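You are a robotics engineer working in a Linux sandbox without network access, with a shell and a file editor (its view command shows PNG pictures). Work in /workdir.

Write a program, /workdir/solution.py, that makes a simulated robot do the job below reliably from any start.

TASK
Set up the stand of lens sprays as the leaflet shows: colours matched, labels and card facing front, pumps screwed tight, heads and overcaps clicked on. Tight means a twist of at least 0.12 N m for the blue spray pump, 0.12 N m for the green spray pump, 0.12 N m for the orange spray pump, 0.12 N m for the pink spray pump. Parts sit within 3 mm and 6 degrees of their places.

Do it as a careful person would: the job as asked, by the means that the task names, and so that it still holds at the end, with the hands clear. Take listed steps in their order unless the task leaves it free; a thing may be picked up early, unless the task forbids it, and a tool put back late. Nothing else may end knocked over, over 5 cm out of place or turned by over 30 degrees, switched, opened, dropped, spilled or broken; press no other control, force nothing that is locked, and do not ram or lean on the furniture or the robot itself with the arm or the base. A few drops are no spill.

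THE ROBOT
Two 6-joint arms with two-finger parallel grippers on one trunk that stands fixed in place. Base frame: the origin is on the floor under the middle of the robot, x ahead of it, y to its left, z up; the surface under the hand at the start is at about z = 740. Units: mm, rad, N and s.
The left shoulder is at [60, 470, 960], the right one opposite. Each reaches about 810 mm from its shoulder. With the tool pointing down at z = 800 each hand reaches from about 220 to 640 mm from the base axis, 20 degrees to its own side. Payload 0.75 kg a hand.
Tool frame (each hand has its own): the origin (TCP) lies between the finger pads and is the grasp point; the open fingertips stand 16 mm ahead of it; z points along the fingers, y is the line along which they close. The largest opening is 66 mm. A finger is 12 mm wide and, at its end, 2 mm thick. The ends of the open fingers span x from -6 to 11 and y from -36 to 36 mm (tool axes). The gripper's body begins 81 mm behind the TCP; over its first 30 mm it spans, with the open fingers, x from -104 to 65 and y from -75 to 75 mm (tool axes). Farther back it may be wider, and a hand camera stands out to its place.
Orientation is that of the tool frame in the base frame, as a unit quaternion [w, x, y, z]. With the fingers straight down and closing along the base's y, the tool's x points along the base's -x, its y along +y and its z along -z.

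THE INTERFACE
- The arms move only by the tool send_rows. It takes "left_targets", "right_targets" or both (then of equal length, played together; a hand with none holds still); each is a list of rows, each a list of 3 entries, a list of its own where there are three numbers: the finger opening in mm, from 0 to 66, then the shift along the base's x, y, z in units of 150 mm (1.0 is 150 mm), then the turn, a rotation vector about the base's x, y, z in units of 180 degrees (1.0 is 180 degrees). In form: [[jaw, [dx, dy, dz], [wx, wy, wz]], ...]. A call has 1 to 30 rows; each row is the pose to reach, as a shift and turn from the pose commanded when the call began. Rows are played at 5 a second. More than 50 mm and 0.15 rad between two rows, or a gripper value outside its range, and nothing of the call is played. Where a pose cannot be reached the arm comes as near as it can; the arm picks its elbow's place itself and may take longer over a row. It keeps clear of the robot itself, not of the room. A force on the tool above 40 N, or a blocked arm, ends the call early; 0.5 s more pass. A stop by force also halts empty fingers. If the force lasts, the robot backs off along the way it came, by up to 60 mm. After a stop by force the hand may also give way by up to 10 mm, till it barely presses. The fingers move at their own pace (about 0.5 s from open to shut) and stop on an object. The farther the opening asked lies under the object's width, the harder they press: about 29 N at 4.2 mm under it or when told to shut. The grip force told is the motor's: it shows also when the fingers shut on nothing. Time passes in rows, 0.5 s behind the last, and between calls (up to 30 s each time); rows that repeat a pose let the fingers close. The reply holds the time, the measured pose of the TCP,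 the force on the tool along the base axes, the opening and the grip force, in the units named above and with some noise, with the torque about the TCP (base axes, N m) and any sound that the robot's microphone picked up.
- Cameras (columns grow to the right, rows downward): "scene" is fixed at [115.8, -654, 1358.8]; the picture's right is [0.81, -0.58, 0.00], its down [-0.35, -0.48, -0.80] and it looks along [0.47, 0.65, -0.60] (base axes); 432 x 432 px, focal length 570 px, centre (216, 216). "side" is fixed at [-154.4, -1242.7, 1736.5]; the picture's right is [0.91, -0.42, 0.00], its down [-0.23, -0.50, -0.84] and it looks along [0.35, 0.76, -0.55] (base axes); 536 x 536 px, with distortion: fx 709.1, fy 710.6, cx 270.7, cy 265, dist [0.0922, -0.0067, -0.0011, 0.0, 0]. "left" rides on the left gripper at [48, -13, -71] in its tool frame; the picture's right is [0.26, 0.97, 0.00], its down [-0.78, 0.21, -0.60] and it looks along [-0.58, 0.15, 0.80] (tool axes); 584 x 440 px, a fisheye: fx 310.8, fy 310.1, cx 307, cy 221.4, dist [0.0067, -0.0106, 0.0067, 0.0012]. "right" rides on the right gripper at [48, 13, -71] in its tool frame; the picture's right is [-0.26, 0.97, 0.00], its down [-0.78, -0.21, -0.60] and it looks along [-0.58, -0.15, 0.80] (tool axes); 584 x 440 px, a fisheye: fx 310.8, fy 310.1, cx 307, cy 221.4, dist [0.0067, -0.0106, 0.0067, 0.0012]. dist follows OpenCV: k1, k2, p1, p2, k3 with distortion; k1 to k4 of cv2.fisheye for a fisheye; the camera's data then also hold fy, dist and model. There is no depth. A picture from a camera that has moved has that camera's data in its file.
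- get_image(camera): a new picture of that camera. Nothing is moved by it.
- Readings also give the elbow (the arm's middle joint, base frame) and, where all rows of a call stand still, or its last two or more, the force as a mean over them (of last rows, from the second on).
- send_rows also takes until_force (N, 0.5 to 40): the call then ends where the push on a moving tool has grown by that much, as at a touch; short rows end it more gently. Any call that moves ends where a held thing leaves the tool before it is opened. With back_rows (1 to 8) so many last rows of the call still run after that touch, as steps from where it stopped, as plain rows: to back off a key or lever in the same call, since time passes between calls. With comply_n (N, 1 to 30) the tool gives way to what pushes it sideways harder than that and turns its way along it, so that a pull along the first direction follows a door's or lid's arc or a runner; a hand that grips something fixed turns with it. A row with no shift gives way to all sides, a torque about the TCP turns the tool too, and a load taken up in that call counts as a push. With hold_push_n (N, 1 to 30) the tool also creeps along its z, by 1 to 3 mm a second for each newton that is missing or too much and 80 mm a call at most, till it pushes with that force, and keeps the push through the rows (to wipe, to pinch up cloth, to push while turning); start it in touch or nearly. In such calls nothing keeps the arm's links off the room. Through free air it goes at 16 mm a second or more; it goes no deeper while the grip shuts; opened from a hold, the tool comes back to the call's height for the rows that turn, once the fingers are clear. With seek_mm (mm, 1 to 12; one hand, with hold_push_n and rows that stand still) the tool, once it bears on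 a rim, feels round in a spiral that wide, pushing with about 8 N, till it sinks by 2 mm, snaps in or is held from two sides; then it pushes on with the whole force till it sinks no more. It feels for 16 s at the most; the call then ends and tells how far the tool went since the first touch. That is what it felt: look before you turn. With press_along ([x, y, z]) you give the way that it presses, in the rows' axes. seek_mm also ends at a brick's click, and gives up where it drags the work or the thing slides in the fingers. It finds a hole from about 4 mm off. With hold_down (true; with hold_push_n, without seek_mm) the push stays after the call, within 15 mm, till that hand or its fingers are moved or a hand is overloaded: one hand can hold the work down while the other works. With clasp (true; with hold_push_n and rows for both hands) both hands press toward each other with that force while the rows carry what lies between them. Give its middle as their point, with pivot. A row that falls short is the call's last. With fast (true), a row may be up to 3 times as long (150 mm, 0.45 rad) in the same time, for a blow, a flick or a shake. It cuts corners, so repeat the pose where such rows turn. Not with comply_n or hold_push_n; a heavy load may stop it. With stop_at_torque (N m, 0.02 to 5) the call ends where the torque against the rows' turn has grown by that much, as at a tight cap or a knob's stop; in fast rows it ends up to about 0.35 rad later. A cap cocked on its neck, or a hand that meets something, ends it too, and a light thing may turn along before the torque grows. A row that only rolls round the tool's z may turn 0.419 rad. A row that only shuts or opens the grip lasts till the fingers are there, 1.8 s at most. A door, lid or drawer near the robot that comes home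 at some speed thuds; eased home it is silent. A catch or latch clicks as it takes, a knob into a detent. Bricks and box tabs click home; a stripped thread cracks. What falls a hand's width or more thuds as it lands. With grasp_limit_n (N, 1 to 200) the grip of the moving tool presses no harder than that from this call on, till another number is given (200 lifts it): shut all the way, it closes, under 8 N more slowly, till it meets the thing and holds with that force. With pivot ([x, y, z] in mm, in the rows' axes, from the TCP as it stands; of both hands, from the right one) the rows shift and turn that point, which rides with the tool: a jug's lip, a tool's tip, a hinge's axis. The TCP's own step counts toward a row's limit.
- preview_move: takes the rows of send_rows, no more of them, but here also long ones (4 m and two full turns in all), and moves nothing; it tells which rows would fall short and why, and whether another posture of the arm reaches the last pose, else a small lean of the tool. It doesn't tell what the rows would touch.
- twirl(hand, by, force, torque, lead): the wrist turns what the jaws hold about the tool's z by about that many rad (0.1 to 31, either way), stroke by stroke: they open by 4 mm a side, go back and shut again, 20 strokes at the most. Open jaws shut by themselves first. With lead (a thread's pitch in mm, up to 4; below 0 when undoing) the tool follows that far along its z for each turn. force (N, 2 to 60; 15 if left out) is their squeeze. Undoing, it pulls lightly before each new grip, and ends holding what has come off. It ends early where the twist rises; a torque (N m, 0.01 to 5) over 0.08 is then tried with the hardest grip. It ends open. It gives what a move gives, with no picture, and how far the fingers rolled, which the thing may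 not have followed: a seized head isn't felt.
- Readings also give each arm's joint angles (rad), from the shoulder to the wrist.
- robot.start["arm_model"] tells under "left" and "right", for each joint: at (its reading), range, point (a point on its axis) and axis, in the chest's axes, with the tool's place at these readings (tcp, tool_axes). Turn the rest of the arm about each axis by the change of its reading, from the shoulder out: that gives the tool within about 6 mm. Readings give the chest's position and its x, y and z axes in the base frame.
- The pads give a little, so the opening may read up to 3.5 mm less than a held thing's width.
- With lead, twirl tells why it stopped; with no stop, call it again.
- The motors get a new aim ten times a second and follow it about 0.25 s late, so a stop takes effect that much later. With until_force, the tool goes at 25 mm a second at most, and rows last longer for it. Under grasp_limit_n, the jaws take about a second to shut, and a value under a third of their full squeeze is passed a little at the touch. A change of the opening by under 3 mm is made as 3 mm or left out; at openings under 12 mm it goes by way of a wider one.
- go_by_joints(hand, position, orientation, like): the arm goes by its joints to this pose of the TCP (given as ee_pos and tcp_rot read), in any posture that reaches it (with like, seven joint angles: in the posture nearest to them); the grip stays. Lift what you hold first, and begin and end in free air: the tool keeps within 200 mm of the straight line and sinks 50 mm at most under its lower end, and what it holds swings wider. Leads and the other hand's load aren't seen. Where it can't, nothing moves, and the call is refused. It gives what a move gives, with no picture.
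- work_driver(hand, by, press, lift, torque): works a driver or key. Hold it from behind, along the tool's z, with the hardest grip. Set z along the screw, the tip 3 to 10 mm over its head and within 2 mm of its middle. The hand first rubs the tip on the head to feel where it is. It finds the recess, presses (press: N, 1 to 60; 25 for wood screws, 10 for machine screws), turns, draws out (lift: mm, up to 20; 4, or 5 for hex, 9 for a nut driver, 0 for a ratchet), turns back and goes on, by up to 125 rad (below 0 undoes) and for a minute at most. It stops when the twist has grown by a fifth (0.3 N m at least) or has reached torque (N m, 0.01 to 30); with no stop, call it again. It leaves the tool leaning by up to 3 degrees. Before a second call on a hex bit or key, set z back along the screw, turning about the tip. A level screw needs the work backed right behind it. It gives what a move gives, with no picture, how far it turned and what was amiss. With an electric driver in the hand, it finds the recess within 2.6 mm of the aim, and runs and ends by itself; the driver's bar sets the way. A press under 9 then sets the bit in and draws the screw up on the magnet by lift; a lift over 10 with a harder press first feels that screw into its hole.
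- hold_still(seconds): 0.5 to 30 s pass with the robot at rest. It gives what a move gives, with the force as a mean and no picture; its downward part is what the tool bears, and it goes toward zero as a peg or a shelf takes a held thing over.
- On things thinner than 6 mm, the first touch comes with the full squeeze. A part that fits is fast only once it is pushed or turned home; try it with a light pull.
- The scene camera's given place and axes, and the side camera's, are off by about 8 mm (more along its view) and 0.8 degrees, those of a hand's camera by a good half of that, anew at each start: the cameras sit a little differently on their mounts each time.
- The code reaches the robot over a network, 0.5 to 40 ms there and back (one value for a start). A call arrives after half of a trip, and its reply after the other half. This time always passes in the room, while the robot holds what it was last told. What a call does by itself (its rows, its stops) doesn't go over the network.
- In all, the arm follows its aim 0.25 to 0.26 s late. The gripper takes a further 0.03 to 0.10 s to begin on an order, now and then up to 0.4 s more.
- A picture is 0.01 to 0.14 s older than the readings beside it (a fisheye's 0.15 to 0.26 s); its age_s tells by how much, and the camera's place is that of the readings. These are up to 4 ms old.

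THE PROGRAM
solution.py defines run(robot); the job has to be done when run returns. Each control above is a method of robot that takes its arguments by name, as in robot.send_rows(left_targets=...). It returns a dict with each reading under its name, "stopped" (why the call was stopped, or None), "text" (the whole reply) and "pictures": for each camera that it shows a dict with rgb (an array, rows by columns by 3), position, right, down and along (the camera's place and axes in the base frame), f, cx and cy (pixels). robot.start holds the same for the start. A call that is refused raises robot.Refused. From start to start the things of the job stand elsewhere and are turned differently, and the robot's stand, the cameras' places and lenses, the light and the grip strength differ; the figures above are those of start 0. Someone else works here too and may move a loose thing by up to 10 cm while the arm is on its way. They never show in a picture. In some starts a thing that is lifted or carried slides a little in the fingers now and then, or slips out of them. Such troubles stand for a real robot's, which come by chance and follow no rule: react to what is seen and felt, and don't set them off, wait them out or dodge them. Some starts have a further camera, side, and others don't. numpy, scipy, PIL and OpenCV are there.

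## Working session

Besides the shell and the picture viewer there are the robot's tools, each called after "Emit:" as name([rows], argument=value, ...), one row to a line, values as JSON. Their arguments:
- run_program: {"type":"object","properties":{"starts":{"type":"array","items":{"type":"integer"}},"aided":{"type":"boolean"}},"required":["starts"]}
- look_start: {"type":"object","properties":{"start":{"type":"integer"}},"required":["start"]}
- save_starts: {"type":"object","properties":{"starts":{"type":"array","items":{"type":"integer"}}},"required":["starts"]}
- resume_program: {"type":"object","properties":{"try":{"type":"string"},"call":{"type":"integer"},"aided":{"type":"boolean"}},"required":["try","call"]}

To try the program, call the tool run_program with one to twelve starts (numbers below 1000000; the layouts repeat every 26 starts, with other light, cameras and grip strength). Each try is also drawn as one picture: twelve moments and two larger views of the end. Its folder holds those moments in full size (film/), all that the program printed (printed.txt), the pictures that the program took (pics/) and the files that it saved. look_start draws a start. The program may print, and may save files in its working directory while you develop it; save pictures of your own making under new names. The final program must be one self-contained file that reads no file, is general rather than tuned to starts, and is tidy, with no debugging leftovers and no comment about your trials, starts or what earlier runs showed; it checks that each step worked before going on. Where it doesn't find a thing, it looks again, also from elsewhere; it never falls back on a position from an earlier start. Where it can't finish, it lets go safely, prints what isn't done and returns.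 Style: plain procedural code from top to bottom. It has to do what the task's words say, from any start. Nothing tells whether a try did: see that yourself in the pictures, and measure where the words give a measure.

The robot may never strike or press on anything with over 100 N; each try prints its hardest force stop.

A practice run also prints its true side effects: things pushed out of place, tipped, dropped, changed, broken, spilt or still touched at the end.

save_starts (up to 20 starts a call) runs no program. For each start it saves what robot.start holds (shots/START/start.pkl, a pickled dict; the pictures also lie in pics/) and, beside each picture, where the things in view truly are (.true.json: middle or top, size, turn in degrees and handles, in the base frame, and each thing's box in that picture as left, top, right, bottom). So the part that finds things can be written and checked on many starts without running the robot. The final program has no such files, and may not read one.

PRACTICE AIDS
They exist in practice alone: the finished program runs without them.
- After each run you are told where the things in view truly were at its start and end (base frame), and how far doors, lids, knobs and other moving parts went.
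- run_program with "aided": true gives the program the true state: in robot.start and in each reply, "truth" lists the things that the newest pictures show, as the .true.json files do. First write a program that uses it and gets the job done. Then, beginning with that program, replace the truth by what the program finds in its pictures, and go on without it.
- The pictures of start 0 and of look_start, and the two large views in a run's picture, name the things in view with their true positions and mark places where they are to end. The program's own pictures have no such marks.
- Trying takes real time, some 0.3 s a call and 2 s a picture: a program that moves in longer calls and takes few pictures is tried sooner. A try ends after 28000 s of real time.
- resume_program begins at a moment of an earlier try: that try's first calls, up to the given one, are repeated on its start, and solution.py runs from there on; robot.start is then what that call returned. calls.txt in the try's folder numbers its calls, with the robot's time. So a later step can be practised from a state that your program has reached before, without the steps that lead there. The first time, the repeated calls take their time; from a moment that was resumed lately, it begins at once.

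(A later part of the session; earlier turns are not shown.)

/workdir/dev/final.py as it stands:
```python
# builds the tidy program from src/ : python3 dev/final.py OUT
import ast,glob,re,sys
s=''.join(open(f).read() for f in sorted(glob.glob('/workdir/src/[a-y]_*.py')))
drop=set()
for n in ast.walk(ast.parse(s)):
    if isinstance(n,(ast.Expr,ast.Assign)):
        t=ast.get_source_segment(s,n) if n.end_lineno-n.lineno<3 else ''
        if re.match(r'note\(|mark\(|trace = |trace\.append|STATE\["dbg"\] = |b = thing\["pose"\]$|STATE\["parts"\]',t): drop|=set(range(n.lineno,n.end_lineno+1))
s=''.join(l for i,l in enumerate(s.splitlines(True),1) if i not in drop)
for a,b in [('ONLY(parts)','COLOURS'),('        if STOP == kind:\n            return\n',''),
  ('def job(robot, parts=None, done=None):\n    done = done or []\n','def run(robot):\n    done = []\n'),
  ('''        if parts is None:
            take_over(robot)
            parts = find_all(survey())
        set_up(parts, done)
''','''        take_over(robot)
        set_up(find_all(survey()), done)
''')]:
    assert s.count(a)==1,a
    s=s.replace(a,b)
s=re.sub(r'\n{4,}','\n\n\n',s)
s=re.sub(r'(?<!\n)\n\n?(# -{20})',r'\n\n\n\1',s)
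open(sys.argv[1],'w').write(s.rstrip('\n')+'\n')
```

Emit:
run_program(starts=[1,3,6,7,9,10,11,14,16,20,22,24], aided=true)

```text
start 1: the program ran to its end; ended at 1729 s after 1396 calls; force stops 0; side effects: none; picture: runs/032_start1/film.png
truly, at the start (base frame, mm): blue atomiser bottle middle [379.0, -32.0, 786.0], turned 36.0 degrees; green atomiser bottle middle [542.0, 234.0, 786.0], turned 116.0 degrees; orange atomiser bottle middle [311.0, 5.0, 786.0], turned -18.0 degrees; pink atomiser bottle middle [642.0, 106.0, 777.0], turned 152.0 degrees; header card middle [590.0, 130.0, 835.0], turned -90.0 degrees; blue spray pump middle [588.0, -165.0, 795.0], turned -90.0 degrees; blue spray head middle [443.0, -285.0, 756.0], turned -90.0 degrees; blue overcap middle [385.0, -235.0, 760.0], turned 149.0 degrees; green spray pump middle [588.0, -285.0, 795.0], turned -90.0 degrees; green spray head middle [486.0, -295.0, 756.0], turned 112.0 degrees; green overcap middle [323.0, -220.0, 762.0], turned -90.0 degrees; orange spray pump middle [588.0, -105.0, 795.0], turned -90.0 degrees; orange spray head middle [443.0, -220.0, 756.0], turned -90.0 degrees; orange overcap middle [383.0, -285.0, 762.0], turned -90.0 degrees; pink spray pump middle [588.0, -225.0, 795.0], turned -90.0 degrees; pink spray head middle [503.0, -220.0, 756.0], turned -90.0 degrees
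truly, at the end (base frame, mm): blue atomiser bottle middle [458.0, 60.0, 796.0], turned -89.0 degrees; green atomiser bottle middle [537.0, 236.0, 786.0], turned 117.0 degrees; orange atomiser bottle middle [458.0, -60.0, 796.0], turned -90.0 degrees; pink atomiser bottle middle [642.0, 106.0, 777.0], turned 152.0 degrees; header card middle [505.0, -30.0, 844.0], turned -90.0 degrees; blue spray pump middle [458.0, 60.0, 811.0], turned -30.0 degrees; blue spray head middle [458.0, 60.0, 851.0], turned -88.0 degrees; blue overcap middle [458.0, 60.0, 850.0], turned -152.0 degrees; green spray pump middle [588.0, -282.0, 795.0], turned -89.0 degrees; green spray head middle [486.0, -293.0, 756.0], turned 112.0 degrees; green overcap middle [322.0, -220.0, 762.0], turned -89.0 degrees; orange spray pump middle [458.0, -60.0, 811.0], turned 135.0 degrees; orange spray head middle [458.0, -60.0, 851.0], turned -92.0 degrees; orange overcap middle [458.0, -60.0, 850.0], turned -20.0 degrees; pink spray pump middle [587.0, -222.0, 795.0], turned -89.0 degrees; pink spray head middle [502.0, -218.0, 756.0], turned -89.0 degrees
orange bottle: dropped
blue bottle: the blue bottle is not seen in its place
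orange pump: dropped
blue pump: the blue pump is not seen in the hand
blue pump: fake stop in stroke
blue head: the blue head is not where it was
Not done: green bottle, pink bottle, green pump, pink pump, green head, pink head, green cap, pink cap

start 3: the program ran to its end; ended at 1644 s after 1310 calls; force stops 0; side effects: none; picture: runs/032_start3/film.png
truly, at the start (base frame, mm): blue atomiser bottle middle [361.0, 198.0, 786.0], turned 106.0 degrees; green atomiser bottle middle [435.0, 195.0, 786.0], turned -2.0 degrees; orange atomiser bottle middle [290.0, -2.0, 786.0], turned 96.0 degrees; pink atomiser bottle middle [641.0, 158.0, 777.0], turned 77.0 degrees; header card middle [590.0, 130.0, 835.0], turned -90.0 degrees; blue spray pump middle [588.0, -165.0, 795.0], turned -90.0 degrees; blue spray head middle [443.0, -285.0, 756.0], turned -90.0 degrees; blue overcap middle [383.0, -220.0, 762.0], turned -90.0 degrees; green spray pump middle [588.0, -285.0, 795.0], turned -90.0 degrees; green spray head middle [511.0, -272.0, 756.0], turned -154.0 degrees; green overcap middle [339.0, -215.0, 760.0], turned 101.0 degrees; orange spray pump middle [588.0, -105.0, 795.0], turned -90.0 degrees; orange spray head middle [443.0, -220.0, 756.0], turned -90.0 degrees; orange overcap middle [383.0, -285.0, 762.0], turned -90.0 degrees; pink spray pump middle [588.0, -225.0, 795.0], turned -90.0 degrees; pink spray head middle [503.0, -220.0, 756.0], turned -90.0 degrees
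truly, at the end (base frame, mm): blue atomiser bottle middle [459.0, 61.0, 796.0], turned -89.0 degrees; green atomiser bottle middle [432.0, 196.0, 786.0], turned -1.0 degrees; orange atomiser bottle middle [459.0, -59.0, 796.0], turned -89.0 degrees; pink atomiser bottle middle [641.0, 158.0, 777.0], turned 77.0 degrees; header card middle [506.0, -29.0, 844.0], turned -90.0 degrees; blue spray pump middle [459.0, 61.0, 811.0], turned -29.0 degrees; blue spray head middle [459.0, 61.0, 851.0], turned -89.0 degrees; blue overcap middle [459.0, 61.0, 850.0], turned 155.0 degrees; green spray pump middle [588.0, -283.0, 795.0], turned -90.0 degrees; green spray head middle [511.0, -271.0, 756.0], turned -154.0 degrees; green overcap middle [337.0, -215.0, 760.0], turned -169.0 degrees; orange spray pump middle [459.0, -59.0, 811.0], turned 157.0 degrees; orange spray head middle [459.0, -59.0, 851.0], turned -91.0 degrees; orange overcap middle [459.0, -59.0, 850.0], turned -15.0 degrees; pink spray pump middle [588.0, -223.0, 795.0], turned -90.0 degrees; pink spray head middle [503.0, -219.0, 756.0], turned -90.0 degrees
orange bottle: dropped
orange bottle: the orange bottle is not where it was
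orange pump: dropped
blue pump: fake stop in stroke
blue cap: the blue cap is not where it was
card: it is not seen in the hand
Not done: green bottle, pink bottle, green pump, pink pump, green head, pink head, green cap, pink cap

start 6: the program ran to its end; ended at 2340 s after 1685 calls; force stops 0; side effects: none; picture: runs/032_start6/film.png
truly, at the start (base frame, mm): blue atomiser bottle middle [420.0, -92.0, 786.0], turned -8.0 degrees; green atomiser bottle middle [473.0, -8.0, 786.0], turned -103.0 degrees; orange atomiser bottle middle [606.0, 230.0, 786.0], turned 61.0 degrees; pink atomiser bottle middle [511.0, 246.0, 786.0], turned -59.0 degrees; header card middle [690.0, 130.0, 835.0], turned -90.0 degrees; blue spray pump middle [688.0, -165.0, 795.0], turned -90.0 degrees; blue spray head middle [549.0, -298.0, 756.0], turned 155.0 degrees; blue overcap middle [481.0, -237.0, 760.0], turned -4.0 degrees; green spray pump middle [688.0, -285.0, 795.0], turned -90.0 degrees; green spray head middle [603.0, -285.0, 756.0], turned -90.0 degrees; green overcap middle [435.0, -232.0, 760.0], turned -156.0 degrees; orange spray pump middle [688.0, -105.0, 795.0], turned -90.0 degrees; orange spray head middle [543.0, -220.0, 756.0], turned -90.0 degrees; orange overcap middle [483.0, -285.0, 762.0], turned -90.0 degrees; pink spray pump middle [688.0, -225.0, 795.0], turned -90.0 degrees; pink spray head middle [603.0, -220.0, 756.0], turned -90.0 degrees
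truly, at the end (base frame, mm): blue atomiser bottle middle [420.0, -91.0, 786.0], turned -8.0 degrees; green atomiser bottle middle [473.0, -7.0, 786.0], turned -103.0 degrees; orange atomiser bottle middle [561.0, -58.0, 796.0], turned -90.0 degrees; pink atomiser bottle middle [561.0, -119.0, 796.0], turned -91.0 degrees; header card middle [607.0, -29.0, 844.0], turned -90.0 degrees; blue spray pump middle [688.0, -164.0, 795.0], turned -90.0 degrees; blue spray head middle [549.0, -297.0, 756.0], turned 155.0 degrees; blue overcap middle [481.0, -235.0, 760.0], turned 87.0 degrees; green spray pump middle [688.0, -284.0, 795.0], turned -90.0 degrees; green spray head middle [603.0, -284.0, 756.0], turned -90.0 degrees; green overcap middle [435.0, -230.0, 760.0], turned 114.0 degrees; orange spray pump middle [561.0, -58.0, 811.0], turned -46.0 degrees; orange spray head middle [561.0, -58.0, 851.0], turned -90.0 degrees; orange overcap middle [561.0, -58.0, 850.0], turned -26.0 degrees; pink spray pump middle [561.0, -119.0, 811.0], turned -114.0 degrees; pink spray head middle [561.0, -119.0, 851.0], turned -91.0 degrees
pink bottle: dropped
pink pump: dropped
pink pump: the pink pump is not found
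pink pump: the pink pump is not found
pink pump: the pink pump is not found
orange pump: the orange pump is not where it was
orange pump: fake stop in stroke
pink pump: the pink pump is not found
pink pump: the pink pump is not found
pink pump: the pink pump is not found
pink pump: the pink pump is not found
pink pump: the pink pump is not found
orange cap: the orange cap is not where it was
orange cap: the orange cap is not seen in the hand
card: the left arm was stopped: stopped in row 2 (left hand): the held thing left the tool; the commanded pose is now the measured one
card: its corner is not at the end of the slot
card: the card is not where it was
card: it is not seen in the hand
Not done: blue bottle, green bottle, blue pump, green pump, blue head, green head, blue cap, green cap

start 7: the program ran to its end; ended at 1441 s after 1048 calls; force stops 0; side effects: none; picture: runs/032_start7/film.png
truly, at the start (base frame, mm): blue atomiser bottle middle [389.0, -44.0, 786.0], turned 58.0 degrees; green atomiser bottle middle [707.0, 187.0, 777.0], turned 95.0 degrees; orange atomiser bottle middle [330.0, 87.0, 786.0], turned 115.0 degrees; pink atomiser bottle middle [420.0, 28.0, 786.0], turned 162.0 degrees; header card middle [640.0, 180.0, 835.0], turned -90.0 degrees; blue spray pump middle [638.0, -115.0, 795.0], turned -90.0 degrees; blue spray head middle [493.0, -235.0, 756.0], turned -90.0 degrees; blue overcap middle [433.0, -170.0, 762.0], turned -90.0 degrees; green spray pump middle [638.0, -235.0, 795.0], turned -90.0 degrees; green spray head middle [553.0, -235.0, 756.0], turned -90.0 degrees; green overcap middle [373.0, -170.0, 762.0], turned -90.0 degrees; orange spray pump middle [638.0, -55.0, 795.0], turned -90.0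 degrees; orange spray head middle [493.0, -170.0, 756.0], turned -90.0 degrees; orange overcap middle [439.0, -248.0, 760.0], turned -171.0 degrees; pink spray pump middle [638.0, -175.0, 795.0], turned -90.0 degrees; pink spray head middle [553.0, -170.0, 756.0], turned -90.0 degrees
truly, at the end (base frame, mm): blue atomiser bottle middle [389.0, -44.0, 786.0], turned 58.0 degrees; green atomiser bottle middle [707.0, 187.0, 777.0], turned 95.0 degrees; orange atomiser bottle middle [511.0, -8.0, 796.0], turned -89.0 degrees; pink atomiser bottle middle [512.0, -69.0, 796.0], turned -89.0 degrees; header card middle [558.0, 23.0, 844.0], turned -89.0 degrees; blue spray pump middle [638.0, -114.0, 795.0], turned -90.0 degrees; blue spray head middle [493.0, -235.0, 756.0], turned -90.0 degrees; blue overcap middle [433.0, -170.0, 762.0], turned -90.0 degrees; green spray pump middle [638.0, -234.0, 795.0], turned -90.0 degrees; green spray head middle [553.0, -235.0, 756.0], turned -90.0 degrees; green overcap middle [373.0, -170.0, 762.0], turned -90.0 degrees; orange spray pump middle [632.0, -8.0, 774.0], turned 142.0 degrees; orange spray head middle [493.0, -170.0, 756.0], turned -90.0 degrees; orange overcap middle [439.0, -246.0, 760.0], turned 99.0 degrees; pink spray pump middle [512.0, -69.0, 811.0], turned -89.0 degrees; pink spray head middle [512.0, -69.0, 851.0], turned -88.0 degrees
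orange bottle: dropped
orange pump: dropped
orange pump: the orange pump is not found
orange pump: no way is found to move the orange pump
orange pump: no way is found to move the orange pump
pink pump: fake stop in stroke
orange pump: no way is found to move the orange pump
orange pump: no way is found to move the orange pump
orange pump: no way is found to move the orange pump
orange pump: no way is found to move the orange pump
orange pump: no way is found to move the orange pump
orange pump: no way is found to move the orange pump
orange pump: no way is found to move the orange pump
orange pump: no way is found to move the orange pump
pink head: the pink head is no longer where it was
Not done: blue bottle, green bottle, blue pump, green pump, orange pump, blue head, green head, orange head, blue cap, green cap, orange cap

start 9: the program ran to its end; ended at 1692 s after 1342 calls; force stops 0; side effects: none; picture: runs/032_start9/film.png
truly, at the start (base frame, mm): blue atomiser bottle middle [306.0, 208.0, 786.0], turned 49.0 degrees; green atomiser bottle middle [391.0, 139.0, 786.0], turned -100.0 degrees; orange atomiser bottle middle [371.0, 7.0, 786.0], turned -70.0 degrees; pink atomiser bottle middle [316.0, 298.0, 786.0], turned 157.0 degrees; header card middle [590.0, 180.0, 835.0], turned -90.0 degrees; blue spray pump middle [588.0, -115.0, 795.0], turned -90.0 degrees; blue spray head middle [429.0, -244.0, 756.0], turned 168.0 degrees; blue overcap middle [383.0, -170.0, 762.0], turned -90.0 degrees; green spray pump middle [588.0, -235.0, 795.0], turned -90.0 degrees; green spray head middle [503.0, -235.0, 756.0], turned -90.0 degrees; green overcap middle [323.0, -189.0, 760.0], turned 2.0 degrees; orange spray pump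 middle [588.0, -55.0, 795.0], turned -90.0 degrees; orange spray head middle [443.0, -170.0, 756.0], turned -90.0 degrees; orange overcap middle [366.0, -246.0, 760.0], turned -120.0 degrees; pink spray pump middle [588.0, -175.0, 795.0], turned -90.0 degrees; pink spray head middle [503.0, -170.0, 756.0], turned -90.0 degrees
truly, at the end (base frame, mm): blue atomiser bottle middle [306.0, 208.0, 786.0], turned 49.0 degrees; green atomiser bottle middle [391.0, 139.0, 786.0], turned -100.0 degrees; orange atomiser bottle middle [461.0, -12.0, 796.0], turned -89.0 degrees; pink atomiser bottle middle [462.0, -72.0, 796.0], turned -90.0 degrees; header card middle [504.0, 18.0, 844.0], turned -90.0 degrees; blue spray pump middle [588.0, -115.0, 795.0], turned -90.0 degrees; blue spray head middle [429.0, -244.0, 756.0], turned 168.0 degrees; blue overcap middle [383.0, -170.0, 762.0], turned -90.0 degrees; green spray pump middle [588.0, -235.0, 795.0], turned -90.0 degrees; green spray head middle [503.0, -235.0, 756.0], turned -90.0 degrees; green overcap middle [323.0, -187.0, 760.0], turned 91.0 degrees; orange spray pump middle [461.0, -12.0, 811.0], turned 116.0 degrees; orange spray head middle [461.0, -12.0, 851.0], turned -91.0 degrees; orange overcap middle [461.0, -12.0, 850.0], turned -174.0 degrees; pink spray pump middle [462.0, -72.0, 811.0], turned -90.0 degrees; pink spray head middle [462.0, -72.0, 851.0], turned -90.0 degrees
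orange bottle: dropped
orange pump: dropped
pink pump: fake stop in stroke
pink head: the pink head is no longer where it was
pink cap: the pink cap is not where it was
card: it is not seen in the hand
card: it is not seen in the hand
Not done: blue bottle, green bottle, blue pump, green pump, blue head, green head, blue cap, green cap

start 10: the program ran to its end; ended at 1875 s after 1462 calls; force stops 0; side effects: none; picture: runs/032_start10/film.png
truly, at the start (base frame, mm): blue atomiser bottle middle [285.0, 12.0, 786.0], turned 116.0 degrees; green atomiser bottle middle [340.0, 188.0, 786.0], turned -89.0 degrees; orange atomiser bottle middle [339.0, 261.0, 786.0], turned 135.0 degrees; pink atomiser bottle middle [332.0, -92.0, 786.0], turned 141.0 degrees; header card middle [590.0, 130.0, 835.0], turned -90.0 degrees; blue spray pump middle [588.0, -165.0, 795.0], turned -90.0 degrees; blue spray head middle [443.0, -285.0, 756.0], turned -90.0 degrees; blue overcap middle [383.0, -220.0, 762.0], turned -90.0 degrees; green spray pump middle [588.0, -285.0, 795.0], turned -90.0 degrees; green spray head middle [503.0, -285.0, 756.0], turned -90.0 degrees; green overcap middle [332.0, -205.0, 760.0], turned 128.0 degrees; orange spray pump middle [588.0, -105.0, 795.0], turned -90.0 degrees; orange spray head middle [443.0, -220.0, 756.0], turned -90.0 degrees; orange overcap middle [383.0, -285.0, 762.0], turned -90.0 degrees; pink spray pump middle [588.0, -225.0, 795.0], turned -90.0 degrees; pink spray head middle [503.0, -220.0, 756.0], turned -90.0 degrees
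truly, at the end (base frame, mm): blue atomiser bottle middle [459.0, 63.0, 796.0], turned -90.0 degrees; green atomiser bottle middle [458.0, 3.0, 796.0], turned -90.0 degrees; orange atomiser bottle middle [335.0, 263.0, 786.0], turned 135.0 degrees; pink atomiser bottle middle [331.0, -90.0, 786.0], turned 141.0 degrees; header card middle [503.0, -27.0, 844.0], turned -90.0 degrees; blue spray pump middle [459.0, 63.0, 811.0], turned -28.0 degrees; blue spray head middle [459.0, 63.0, 851.0], turned -89.0 degrees; blue overcap middle [459.0, 63.0, 850.0], turned 158.0 degrees; green spray pump middle [458.0, 3.0, 811.0], turned -30.0 degrees; green spray head middle [458.0, 3.0, 851.0], turned -88.0 degrees; green overcap middle [458.0, 3.0, 850.0], turned 172.0 degrees; orange spray pump middle [587.0, -101.0, 795.0], turned -90.0 degrees; orange spray head middle [443.0, -217.0, 756.0], turned -90.0 degrees; orange overcap middle [383.0, -283.0, 762.0], turned -90.0 degrees; pink spray pump middle [588.0, -221.0, 795.0], turned -90.0 degrees; pink spray head middle [503.0, -217.0, 756.0], turned -90.0 degrees
blue bottle: dropped
blue pump: dropped
green pump: fake stop in stroke
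green cap: the green cap is not seen in its place
card: it is not seen in the hand
card: the stand has shifted
Not done: orange bottle, pink bottle, orange pump, pink pump, orange head, pink head, orange cap, pink cap

start 11: the program ran to its end; ended at 1743 s after 1433 calls; force stops 0; side effects: none; picture: runs/032_start11/film.png
truly, at the start (base frame, mm): blue atomiser bottle middle [294.0, 121.0, 786.0], turned -160.0 degrees; green atomiser bottle middle [461.0, 290.0, 786.0], turned -91.0 degrees; orange atomiser bottle middle [388.0, 23.0, 786.0], turned 94.0 degrees; pink atomiser bottle middle [683.0, 174.0, 777.0], turned 164.0 degrees; header card middle [590.0, 230.0, 835.0], turned -90.0 degrees; blue spray pump middle [588.0, -65.0, 795.0], turned -90.0 degrees; blue spray head middle [443.0, -185.0, 756.0], turned -90.0 degrees; blue overcap middle [383.0, -120.0, 762.0], turned -90.0 degrees; green spray pump middle [588.0, -185.0, 795.0], turned -90.0 degrees; green spray head middle [503.0, -185.0, 756.0], turned -90.0 degrees; green overcap middle [323.0, -120.0, 762.0], turned -90.0 degrees; orange spray pump middle [588.0, -5.0, 795.0], turned -90.0 degrees; orange spray head middle [443.0, -120.0, 756.0], turned -90.0 degrees; orange overcap middle [383.0, -185.0, 762.0], turned -90.0 degrees; pink spray pump middle [588.0, -125.0, 795.0], turned -90.0 degrees; pink spray head middle [503.0, -120.0, 756.0], turned -90.0 degrees
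truly, at the end (base frame, mm): blue atomiser bottle middle [463.0, 157.0, 796.0], turned -91.0 degrees; green atomiser bottle middle [463.0, 97.0, 796.0], turned -91.0 degrees; orange atomiser bottle middle [388.0, 23.0, 786.0], turned 95.0 degrees; pink atomiser bottle middle [683.0, 174.0, 777.0], turned 164.0 degrees; header card middle [507.0, 67.0, 844.0], turned -91.0 degrees; blue spray pump middle [463.0, 157.0, 811.0], turned 99.0 degrees; blue spray head middle [463.0, 157.0, 851.0], turned -91.0 degrees; blue overcap middle [463.0, 157.0, 850.0], turned -34.0 degrees; green spray pump middle [463.0, 97.0, 811.0], turned -30.0 degrees; green spray head middle [463.0, 97.0, 851.0], turned -91.0 degrees; green overcap middle [463.0, 97.0, 850.0], turned -58.0 degrees; orange spray pump middle [588.0, -5.0, 795.0], turned -90.0 degrees; orange spray head middle [443.0, -120.0, 756.0], turned -90.0 degrees; orange overcap middle [383.0, -185.0, 762.0], turned -90.0 degrees; pink spray pump middle [588.0, -125.0, 795.0], turned -90.0 degrees; pink spray head middle [503.0, -120.0, 756.0], turned -90.0 degrees
blue bottle: dropped
green bottle: the green bottle is not where it was
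blue pump: dropped
green pump: the green pump is not seen in the hand
green head: the green head is not seen in its place
green cap: the green cap is not seen in the hand
card: it is not seen in the hand
card: it is not seen in the hand
Not done: orange bottle, pink bottle, orange pump, pink pump, orange head, pink head, orange cap, pink cap

start 14: the program ran to its end; ended at 1997 s after 1576 calls; force stops 0; side effects: none; picture: runs/032_start14/film.png
truly, at the start (base frame, mm): blue atomiser bottle middle [462.0, 157.0, 786.0], turned 57.0 degrees; green atomiser bottle middle [600.0, 256.0, 786.0], turned 157.0 degrees; orange atomiser bottle middle [551.0, 188.0, 786.0], turned 159.0 degrees; pink atomiser bottle middle [402.0, 26.0, 786.0], turned -95.0 degrees; header card middle [690.0, 130.0, 835.0], turned -90.0 degrees; blue spray pump middle [688.0, -165.0, 795.0], turned -90.0 degrees; blue spray head middle [551.0, -275.0, 756.0], turned -91.0 degrees; blue overcap middle [483.0, -220.0, 762.0], turned -90.0 degrees; green spray pump middle [688.0, -285.0, 795.0], turned -90.0 degrees; green spray head middle [618.0, -265.0, 756.0], turned -144.0 degrees; green overcap middle [423.0, -220.0, 762.0], turned -90.0 degrees; orange spray pump middle [688.0, -105.0, 795.0], turned -90.0 degrees; orange spray head middle [556.0, -209.0, 756.0], turned -135.0 degrees; orange overcap middle [483.0, -285.0, 762.0], turned -90.0 degrees; pink spray pump middle [688.0, -225.0, 795.0], turned -90.0 degrees; pink spray head middle [603.0, -220.0, 756.0], turned -90.0 degrees
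truly, at the end (base frame, mm): blue atomiser bottle middle [459.0, 157.0, 786.0], turned 57.0 degrees; green atomiser bottle middle [559.0, 2.0, 796.0], turned -90.0 degrees; orange atomiser bottle middle [548.0, 189.0, 786.0], turned 159.0 degrees; pink atomiser bottle middle [560.0, -117.0, 796.0], turned -91.0 degrees; header card middle [602.0, -28.0, 844.0], turned -89.0 degrees; blue spray pump middle [687.0, -163.0, 795.0], turned -90.0 degrees; blue spray head middle [551.0, -274.0, 756.0], turned -91.0 degrees; blue overcap middle [481.0, -219.0, 762.0], turned -94.0 degrees; green spray pump middle [559.0, 2.0, 811.0], turned -45.0 degrees; green spray head middle [559.0, 2.0, 851.0], turned -87.0 degrees; green overcap middle [559.0, 2.0, 850.0], turned -135.0 degrees; orange spray pump middle [687.0, -103.0, 795.0], turned -90.0 degrees; orange spray head middle [555.0, -208.0, 756.0], turned -135.0 degrees; orange overcap middle [485.0, -272.0, 762.0], turned -90.0 degrees; pink spray pump middle [560.0, -117.0, 811.0], turned -15.0 degrees; pink spray head middle [560.0, -117.0, 851.0], turned -91.0 degrees
pink bottle: dropped
pink pump: dropped
pink pump: the pink pump is no longer where it was
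green pump: fake stop in stroke
green head: the green head is not seen in the hand
card: the card is not where it was
card: it is not seen in the hand
Not done: blue bottle, orange bottle, blue pump, orange pump, blue head, orange head, blue cap, orange cap

start 16: the program ran to its end; ended at 1602 s after 1305 calls; force stops 0; side effects: none; picture: runs/032_start16/film.png
truly, at the start (base frame, mm): blue atomiser bottle middle [428.0, 356.0, 786.0], turned -97.0 degrees; green atomiser bottle middle [308.0, 226.0, 786.0], turned 118.0 degrees; orange atomiser bottle middle [433.0, 291.0, 786.0], turned -29.0 degrees; pink atomiser bottle middle [390.0, 103.0, 786.0], turned -55.0 degrees; header card middle [590.0, 230.0, 835.0], turned -90.0 degrees; blue spray pump middle [588.0, -65.0, 795.0], turned -90.0 degrees; blue spray head middle [426.0, -177.0, 756.0], turned 147.0 degrees; blue overcap middle [387.0, -105.0, 760.0], turned 158.0 degrees; green spray pump middle [588.0, -185.0, 795.0], turned -90.0 degrees; green spray head middle [487.0, -177.0, 756.0], turned 144.0 degrees; green overcap middle [306.0, -121.0, 760.0], turned -106.0 degrees; orange spray pump middle [588.0, -5.0, 795.0], turned -90.0 degrees; orange spray head middle [443.0, -120.0, 756.0], turned -90.0 degrees; orange overcap middle [383.0, -185.0, 762.0], turned -90.0 degrees; pink spray pump middle [588.0, -125.0, 795.0], turned -90.0 degrees; pink spray head middle [503.0, -120.0, 756.0], turned -90.0 degrees
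truly, at the end (base frame, mm): blue atomiser bottle middle [425.0, 356.0, 786.0], turned -96.0 degrees; green atomiser bottle middle [306.0, 226.0, 786.0], turned 118.0 degrees; orange atomiser bottle middle [458.0, 41.0, 796.0], turned -89.0 degrees; pink atomiser bottle middle [459.0, -19.0, 796.0], turned -89.0 degrees; header card middle [503.0, 71.0, 844.0], turned -89.0 degrees; blue spray pump middle [587.0, -64.0, 795.0], turned -90.0 degrees; blue spray head middle [423.0, -166.0, 756.0], turned 142.0 degrees; blue overcap middle [387.0, -103.0, 760.0], turned 68.0 degrees; green spray pump middle [588.0, -184.0, 795.0], turned -90.0 degrees; green spray head middle [486.0, -176.0, 756.0], turned 144.0 degrees; green overcap middle [307.0, -122.0, 760.0], turned -15.0 degrees; orange spray pump middle [458.0, 41.0, 811.0], turned -72.0 degrees; orange spray head middle [458.0, 41.0, 851.0], turned -89.0 degrees; orange overcap middle [458.0, 41.0, 850.0], turned 157.0 degrees; pink spray pump middle [459.0, -19.0, 811.0], turned -80.0 degrees; pink spray head middle [459.0, -19.0, 851.0], turned -90.0 degrees
pink bottle: dropped
pink pump: dropped
orange pump: fake stop in stroke
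orange head: the orange head is not where it was
orange head: the orange head is no longer where it was
orange head: the orange head cannot be brought to its place as it is held
orange head: it cannot face the front as it is held
Not done: blue bottle, green bottle, blue pump, green pump, blue head, green head, blue cap, green cap

start 20: the program ran to its end; ended at 1736 s after 1352 calls; force stops 0; side effects: none; picture: runs/032_start20/film.png
truly, at the start (base frame, mm): blue atomiser bottle middle [432.0, 167.0, 786.0], turned 65.0 degrees; green atomiser bottle middle [727.0, 229.0, 777.0], turned -177.0 degrees; orange atomiser bottle middle [416.0, 302.0, 786.0], turned -84.0 degrees; pink atomiser bottle middle [443.0, 358.0, 786.0], turned -29.0 degrees; header card middle [640.0, 230.0, 835.0], turned -90.0 degrees; blue spray pump middle [638.0, -65.0, 795.0], turned -90.0 degrees; blue spray head middle [493.0, -185.0, 756.0], turned -90.0 degrees; blue overcap middle [433.0, -120.0, 762.0], turned -90.0 degrees; green spray pump middle [638.0, -185.0, 795.0], turned -90.0 degrees; green spray head middle [553.0, -185.0, 756.0], turned -90.0 degrees; green overcap middle [373.0, -120.0, 762.0], turned -90.0 degrees; orange spray pump middle [638.0, -5.0, 795.0], turned -90.0 degrees; orange spray head middle [493.0, -120.0, 756.0], turned -90.0 degrees; orange overcap middle [423.0, -175.0, 760.0], turned 163.0 degrees; pink spray pump middle [638.0, -125.0, 795.0], turned -90.0 degrees; pink spray head middle [536.0, -100.0, 756.0], turned -158.0 degrees
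truly, at the end (base frame, mm): blue atomiser bottle middle [508.0, 161.0, 796.0], turned -90.0 degrees; green atomiser bottle middle [727.0, 229.0, 777.0], turned -177.0 degrees; orange atomiser bottle middle [508.0, 41.0, 796.0], turned -89.0 degrees; pink atomiser bottle middle [440.0, 359.0, 786.0], turned -28.0 degrees; header card middle [553.0, 72.0, 844.0], turned -90.0 degrees; blue spray pump middle [508.0, 161.0, 811.0], turned -65.0 degrees; blue spray head middle [508.0, 161.0, 851.0], turned -89.0 degrees; blue overcap middle [508.0, 161.0, 850.0], turned -48.0 degrees; green spray pump middle [638.0, -183.0, 795.0], turned -90.0 degrees; green spray head middle [553.0, -184.0, 756.0], turned -90.0 degrees; green overcap middle [372.0, -120.0, 762.0], turned -90.0 degrees; orange spray pump middle [508.0, 41.0, 811.0], turned 97.0 degrees; orange spray head middle [508.0, 41.0, 851.0], turned -87.0 degrees; orange overcap middle [508.0, 41.0, 850.0], turned -102.0 degrees; pink spray pump middle [637.0, -123.0, 795.0], turned -90.0 degrees; pink spray head middle [535.0, -99.0, 756.0], turned -157.0 degrees
orange bottle: dropped
orange pump: dropped
blue pump: it is not seen between the fingers
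blue pump: fake stop in stroke
blue head: the blue head is not where it was
blue cap: the blue cap is no longer where it was
Not done: green bottle, pink bottle, green pump, pink pump, green head, pink head, green cap, pink cap

start 22: the program ran to its end; ended at 1542 s after 1201 calls; force stops 0; side effects: none; picture: runs/032_start22/film.png
truly, at the start (base frame, mm): blue atomiser bottle middle [517.0, 298.0, 786.0], turned -155.0 degrees; green atomiser bottle middle [356.0, 103.0, 786.0], turned -37.0 degrees; orange atomiser bottle middle [675.0, 150.0, 777.0], turned -92.0 degrees; pink atomiser bottle middle [291.0, 74.0, 786.0], turned -39.0 degrees; header card middle [590.0, 180.0, 835.0], turned -90.0 degrees; blue spray pump middle [588.0, -115.0, 795.0], turned -90.0 degrees; blue spray head middle [443.0, -223.0, 756.0], turned 153.0 degrees; blue overcap middle [383.0, -170.0, 762.0], turned -90.0 degrees; green spray pump middle [588.0, -235.0, 795.0], turned -90.0 degrees; green spray head middle [503.0, -235.0, 756.0], turned -90.0 degrees; green overcap middle [323.0, -170.0, 762.0], turned -90.0 degrees; orange spray pump middle [588.0, -55.0, 795.0], turned -90.0 degrees; orange spray head middle [443.0, -170.0, 756.0], turned -90.0 degrees; orange overcap middle [383.0, -235.0, 762.0], turned -90.0 degrees; pink spray pump middle [588.0, -175.0, 795.0], turned -90.0 degrees; pink spray head middle [503.0, -170.0, 756.0], turned -90.0 degrees
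truly, at the end (base frame, mm): blue atomiser bottle middle [462.0, 109.0, 796.0], turned -91.0 degrees; green atomiser bottle middle [354.0, 103.0, 786.0], turned -37.0 degrees; orange atomiser bottle middle [675.0, 150.0, 777.0], turned -92.0 degrees; pink atomiser bottle middle [460.0, -70.0, 796.0], turned -91.0 degrees; header card middle [506.0, 19.0, 844.0], turned -91.0 degrees; blue spray pump middle [462.0, 109.0, 811.0], turned 138.0 degrees; blue spray head middle [462.0, 109.0, 851.0], turned -89.0 degrees; blue overcap middle [462.0, 109.0, 850.0], turned 173.0 degrees; green spray pump middle [588.0, -234.0, 795.0], turned -90.0 degrees; green spray head middle [503.0, -234.0, 756.0], turned -90.0 degrees; green overcap middle [323.0, -170.0, 762.0], turned -90.0 degrees; orange spray pump middle [587.0, -54.0, 795.0], turned -90.0 degrees; orange spray head middle [443.0, -170.0, 756.0], turned -90.0 degrees; orange overcap middle [383.0, -235.0, 762.0], turned -90.0 degrees; pink spray pump middle [460.0, -70.0, 811.0], turned -92.0 degrees; pink spray head middle [460.0, -70.0, 851.0], turned -90.0 degrees
blue bottle: dropped
blue pump: dropped
pink pump: fake stop in stroke
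pink head: the pink head is not where it was
pink cap: the pink cap is not seen in the hand
card: the card is not where it was
Not done: green bottle, orange bottle, green pump, orange pump, green head, orange head, green cap, orange cap

start 24: the program ran to its end; ended at 2021 s after 1533 calls; force stops 0; side effects: none; picture: runs/032_start24/film.png
truly, at the start (base frame, mm): blue atomiser bottle middle [354.0, 252.0, 786.0], turned -36.0 degrees; green atomiser bottle middle [491.0, 230.0, 786.0], turned 44.0 degrees; orange atomiser bottle middle [445.0, 306.0, 786.0], turned 35.0 degrees; pink atomiser bottle middle [441.0, 21.0, 786.0], turned -28.0 degrees; header card middle [640.0, 180.0, 835.0], turned -90.0 degrees; blue spray pump middle [638.0, -115.0, 795.0], turned -90.0 degrees; blue spray head middle [493.0, -235.0, 756.0], turned -90.0 degrees; blue overcap middle [450.0, -186.0, 760.0], turned 153.0 degrees; green spray pump middle [638.0, -235.0, 795.0], turned -90.0 degrees; green spray head middle [553.0, -235.0, 756.0], turned -90.0 degrees; green overcap middle [373.0, -170.0, 762.0], turned -90.0 degrees; orange spray pump middle [638.0, -55.0, 795.0], turned -90.0 degrees; orange spray head middle [493.0, -170.0, 756.0], turned -90.0 degrees; orange overcap middle [433.0, -235.0, 762.0], turned -90.0 degrees; pink spray pump middle [638.0, -175.0, 795.0], turned -90.0 degrees; pink spray head middle [553.0, -170.0, 756.0], turned -90.0 degrees
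truly, at the end (base frame, mm): blue atomiser bottle middle [352.0, 252.0, 786.0], turned -36.0 degrees; green atomiser bottle middle [511.0, 50.0, 796.0], turned -90.0 degrees; orange atomiser bottle middle [511.0, -11.0, 796.0], turned -90.0 degrees; pink atomiser bottle middle [440.0, 21.0, 786.0], turned -27.0 degrees; header card middle [558.0, 19.0, 844.0], turned -90.0 degrees; blue spray pump middle [638.0, -114.0, 795.0], turned -90.0 degrees; blue spray head middle [493.0, -234.0, 756.0], turned -90.0 degrees; blue overcap middle [449.0, -187.0, 760.0], turned -117.0 degrees; green spray pump middle [511.0, 50.0, 811.0], turned 176.0 degrees; green spray head middle [511.0, 50.0, 851.0], turned -91.0 degrees; green overcap middle [511.0, 50.0, 850.0], turned -126.0 degrees; orange spray pump middle [511.0, -11.0, 811.0], turned -90.0 degrees; orange spray head middle [511.0, -11.0, 851.0], turned -93.0 degrees; orange overcap middle [511.0, -11.0, 850.0], turned 46.0 degrees; pink spray pump middle [638.0, -174.0, 795.0], turned -90.0 degrees; pink spray head middle [539.0, -243.0, 756.0], turned -57.0 degrees
green bottle: dropped
orange bottle: the orange bottle is not where it was
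green pump: dropped
orange pump: the orange pump is not where it was
orange pump: fake stop in stroke
green head: the green head is not where it was
green head: the green head is no longer where it was
orange head: the orange pump is not where it was
orange head: the orange head is not seen in the hand
orange cap: the orange cap is not where it was
card: it is not seen in the hand
card: it is not seen in the hand
Not done: blue bottle, pink bottle, blue pump, pink pump, blue head, pink head, blue cap, pink cap
```

```bash
cd /workdir && python3 dev/final.py solution.py && python3 dev/names.py solution.py; wc solution.py; python3 -c "import ast;ast.parse(open('solution.py').read())"; grep -n -i -E "truth|open\(|debug|savez|imwrite" solution.py | head
```

```text
unused {'total'} in colour_match
unused globals ['run']
  2344  15315 117596 solution.py
```

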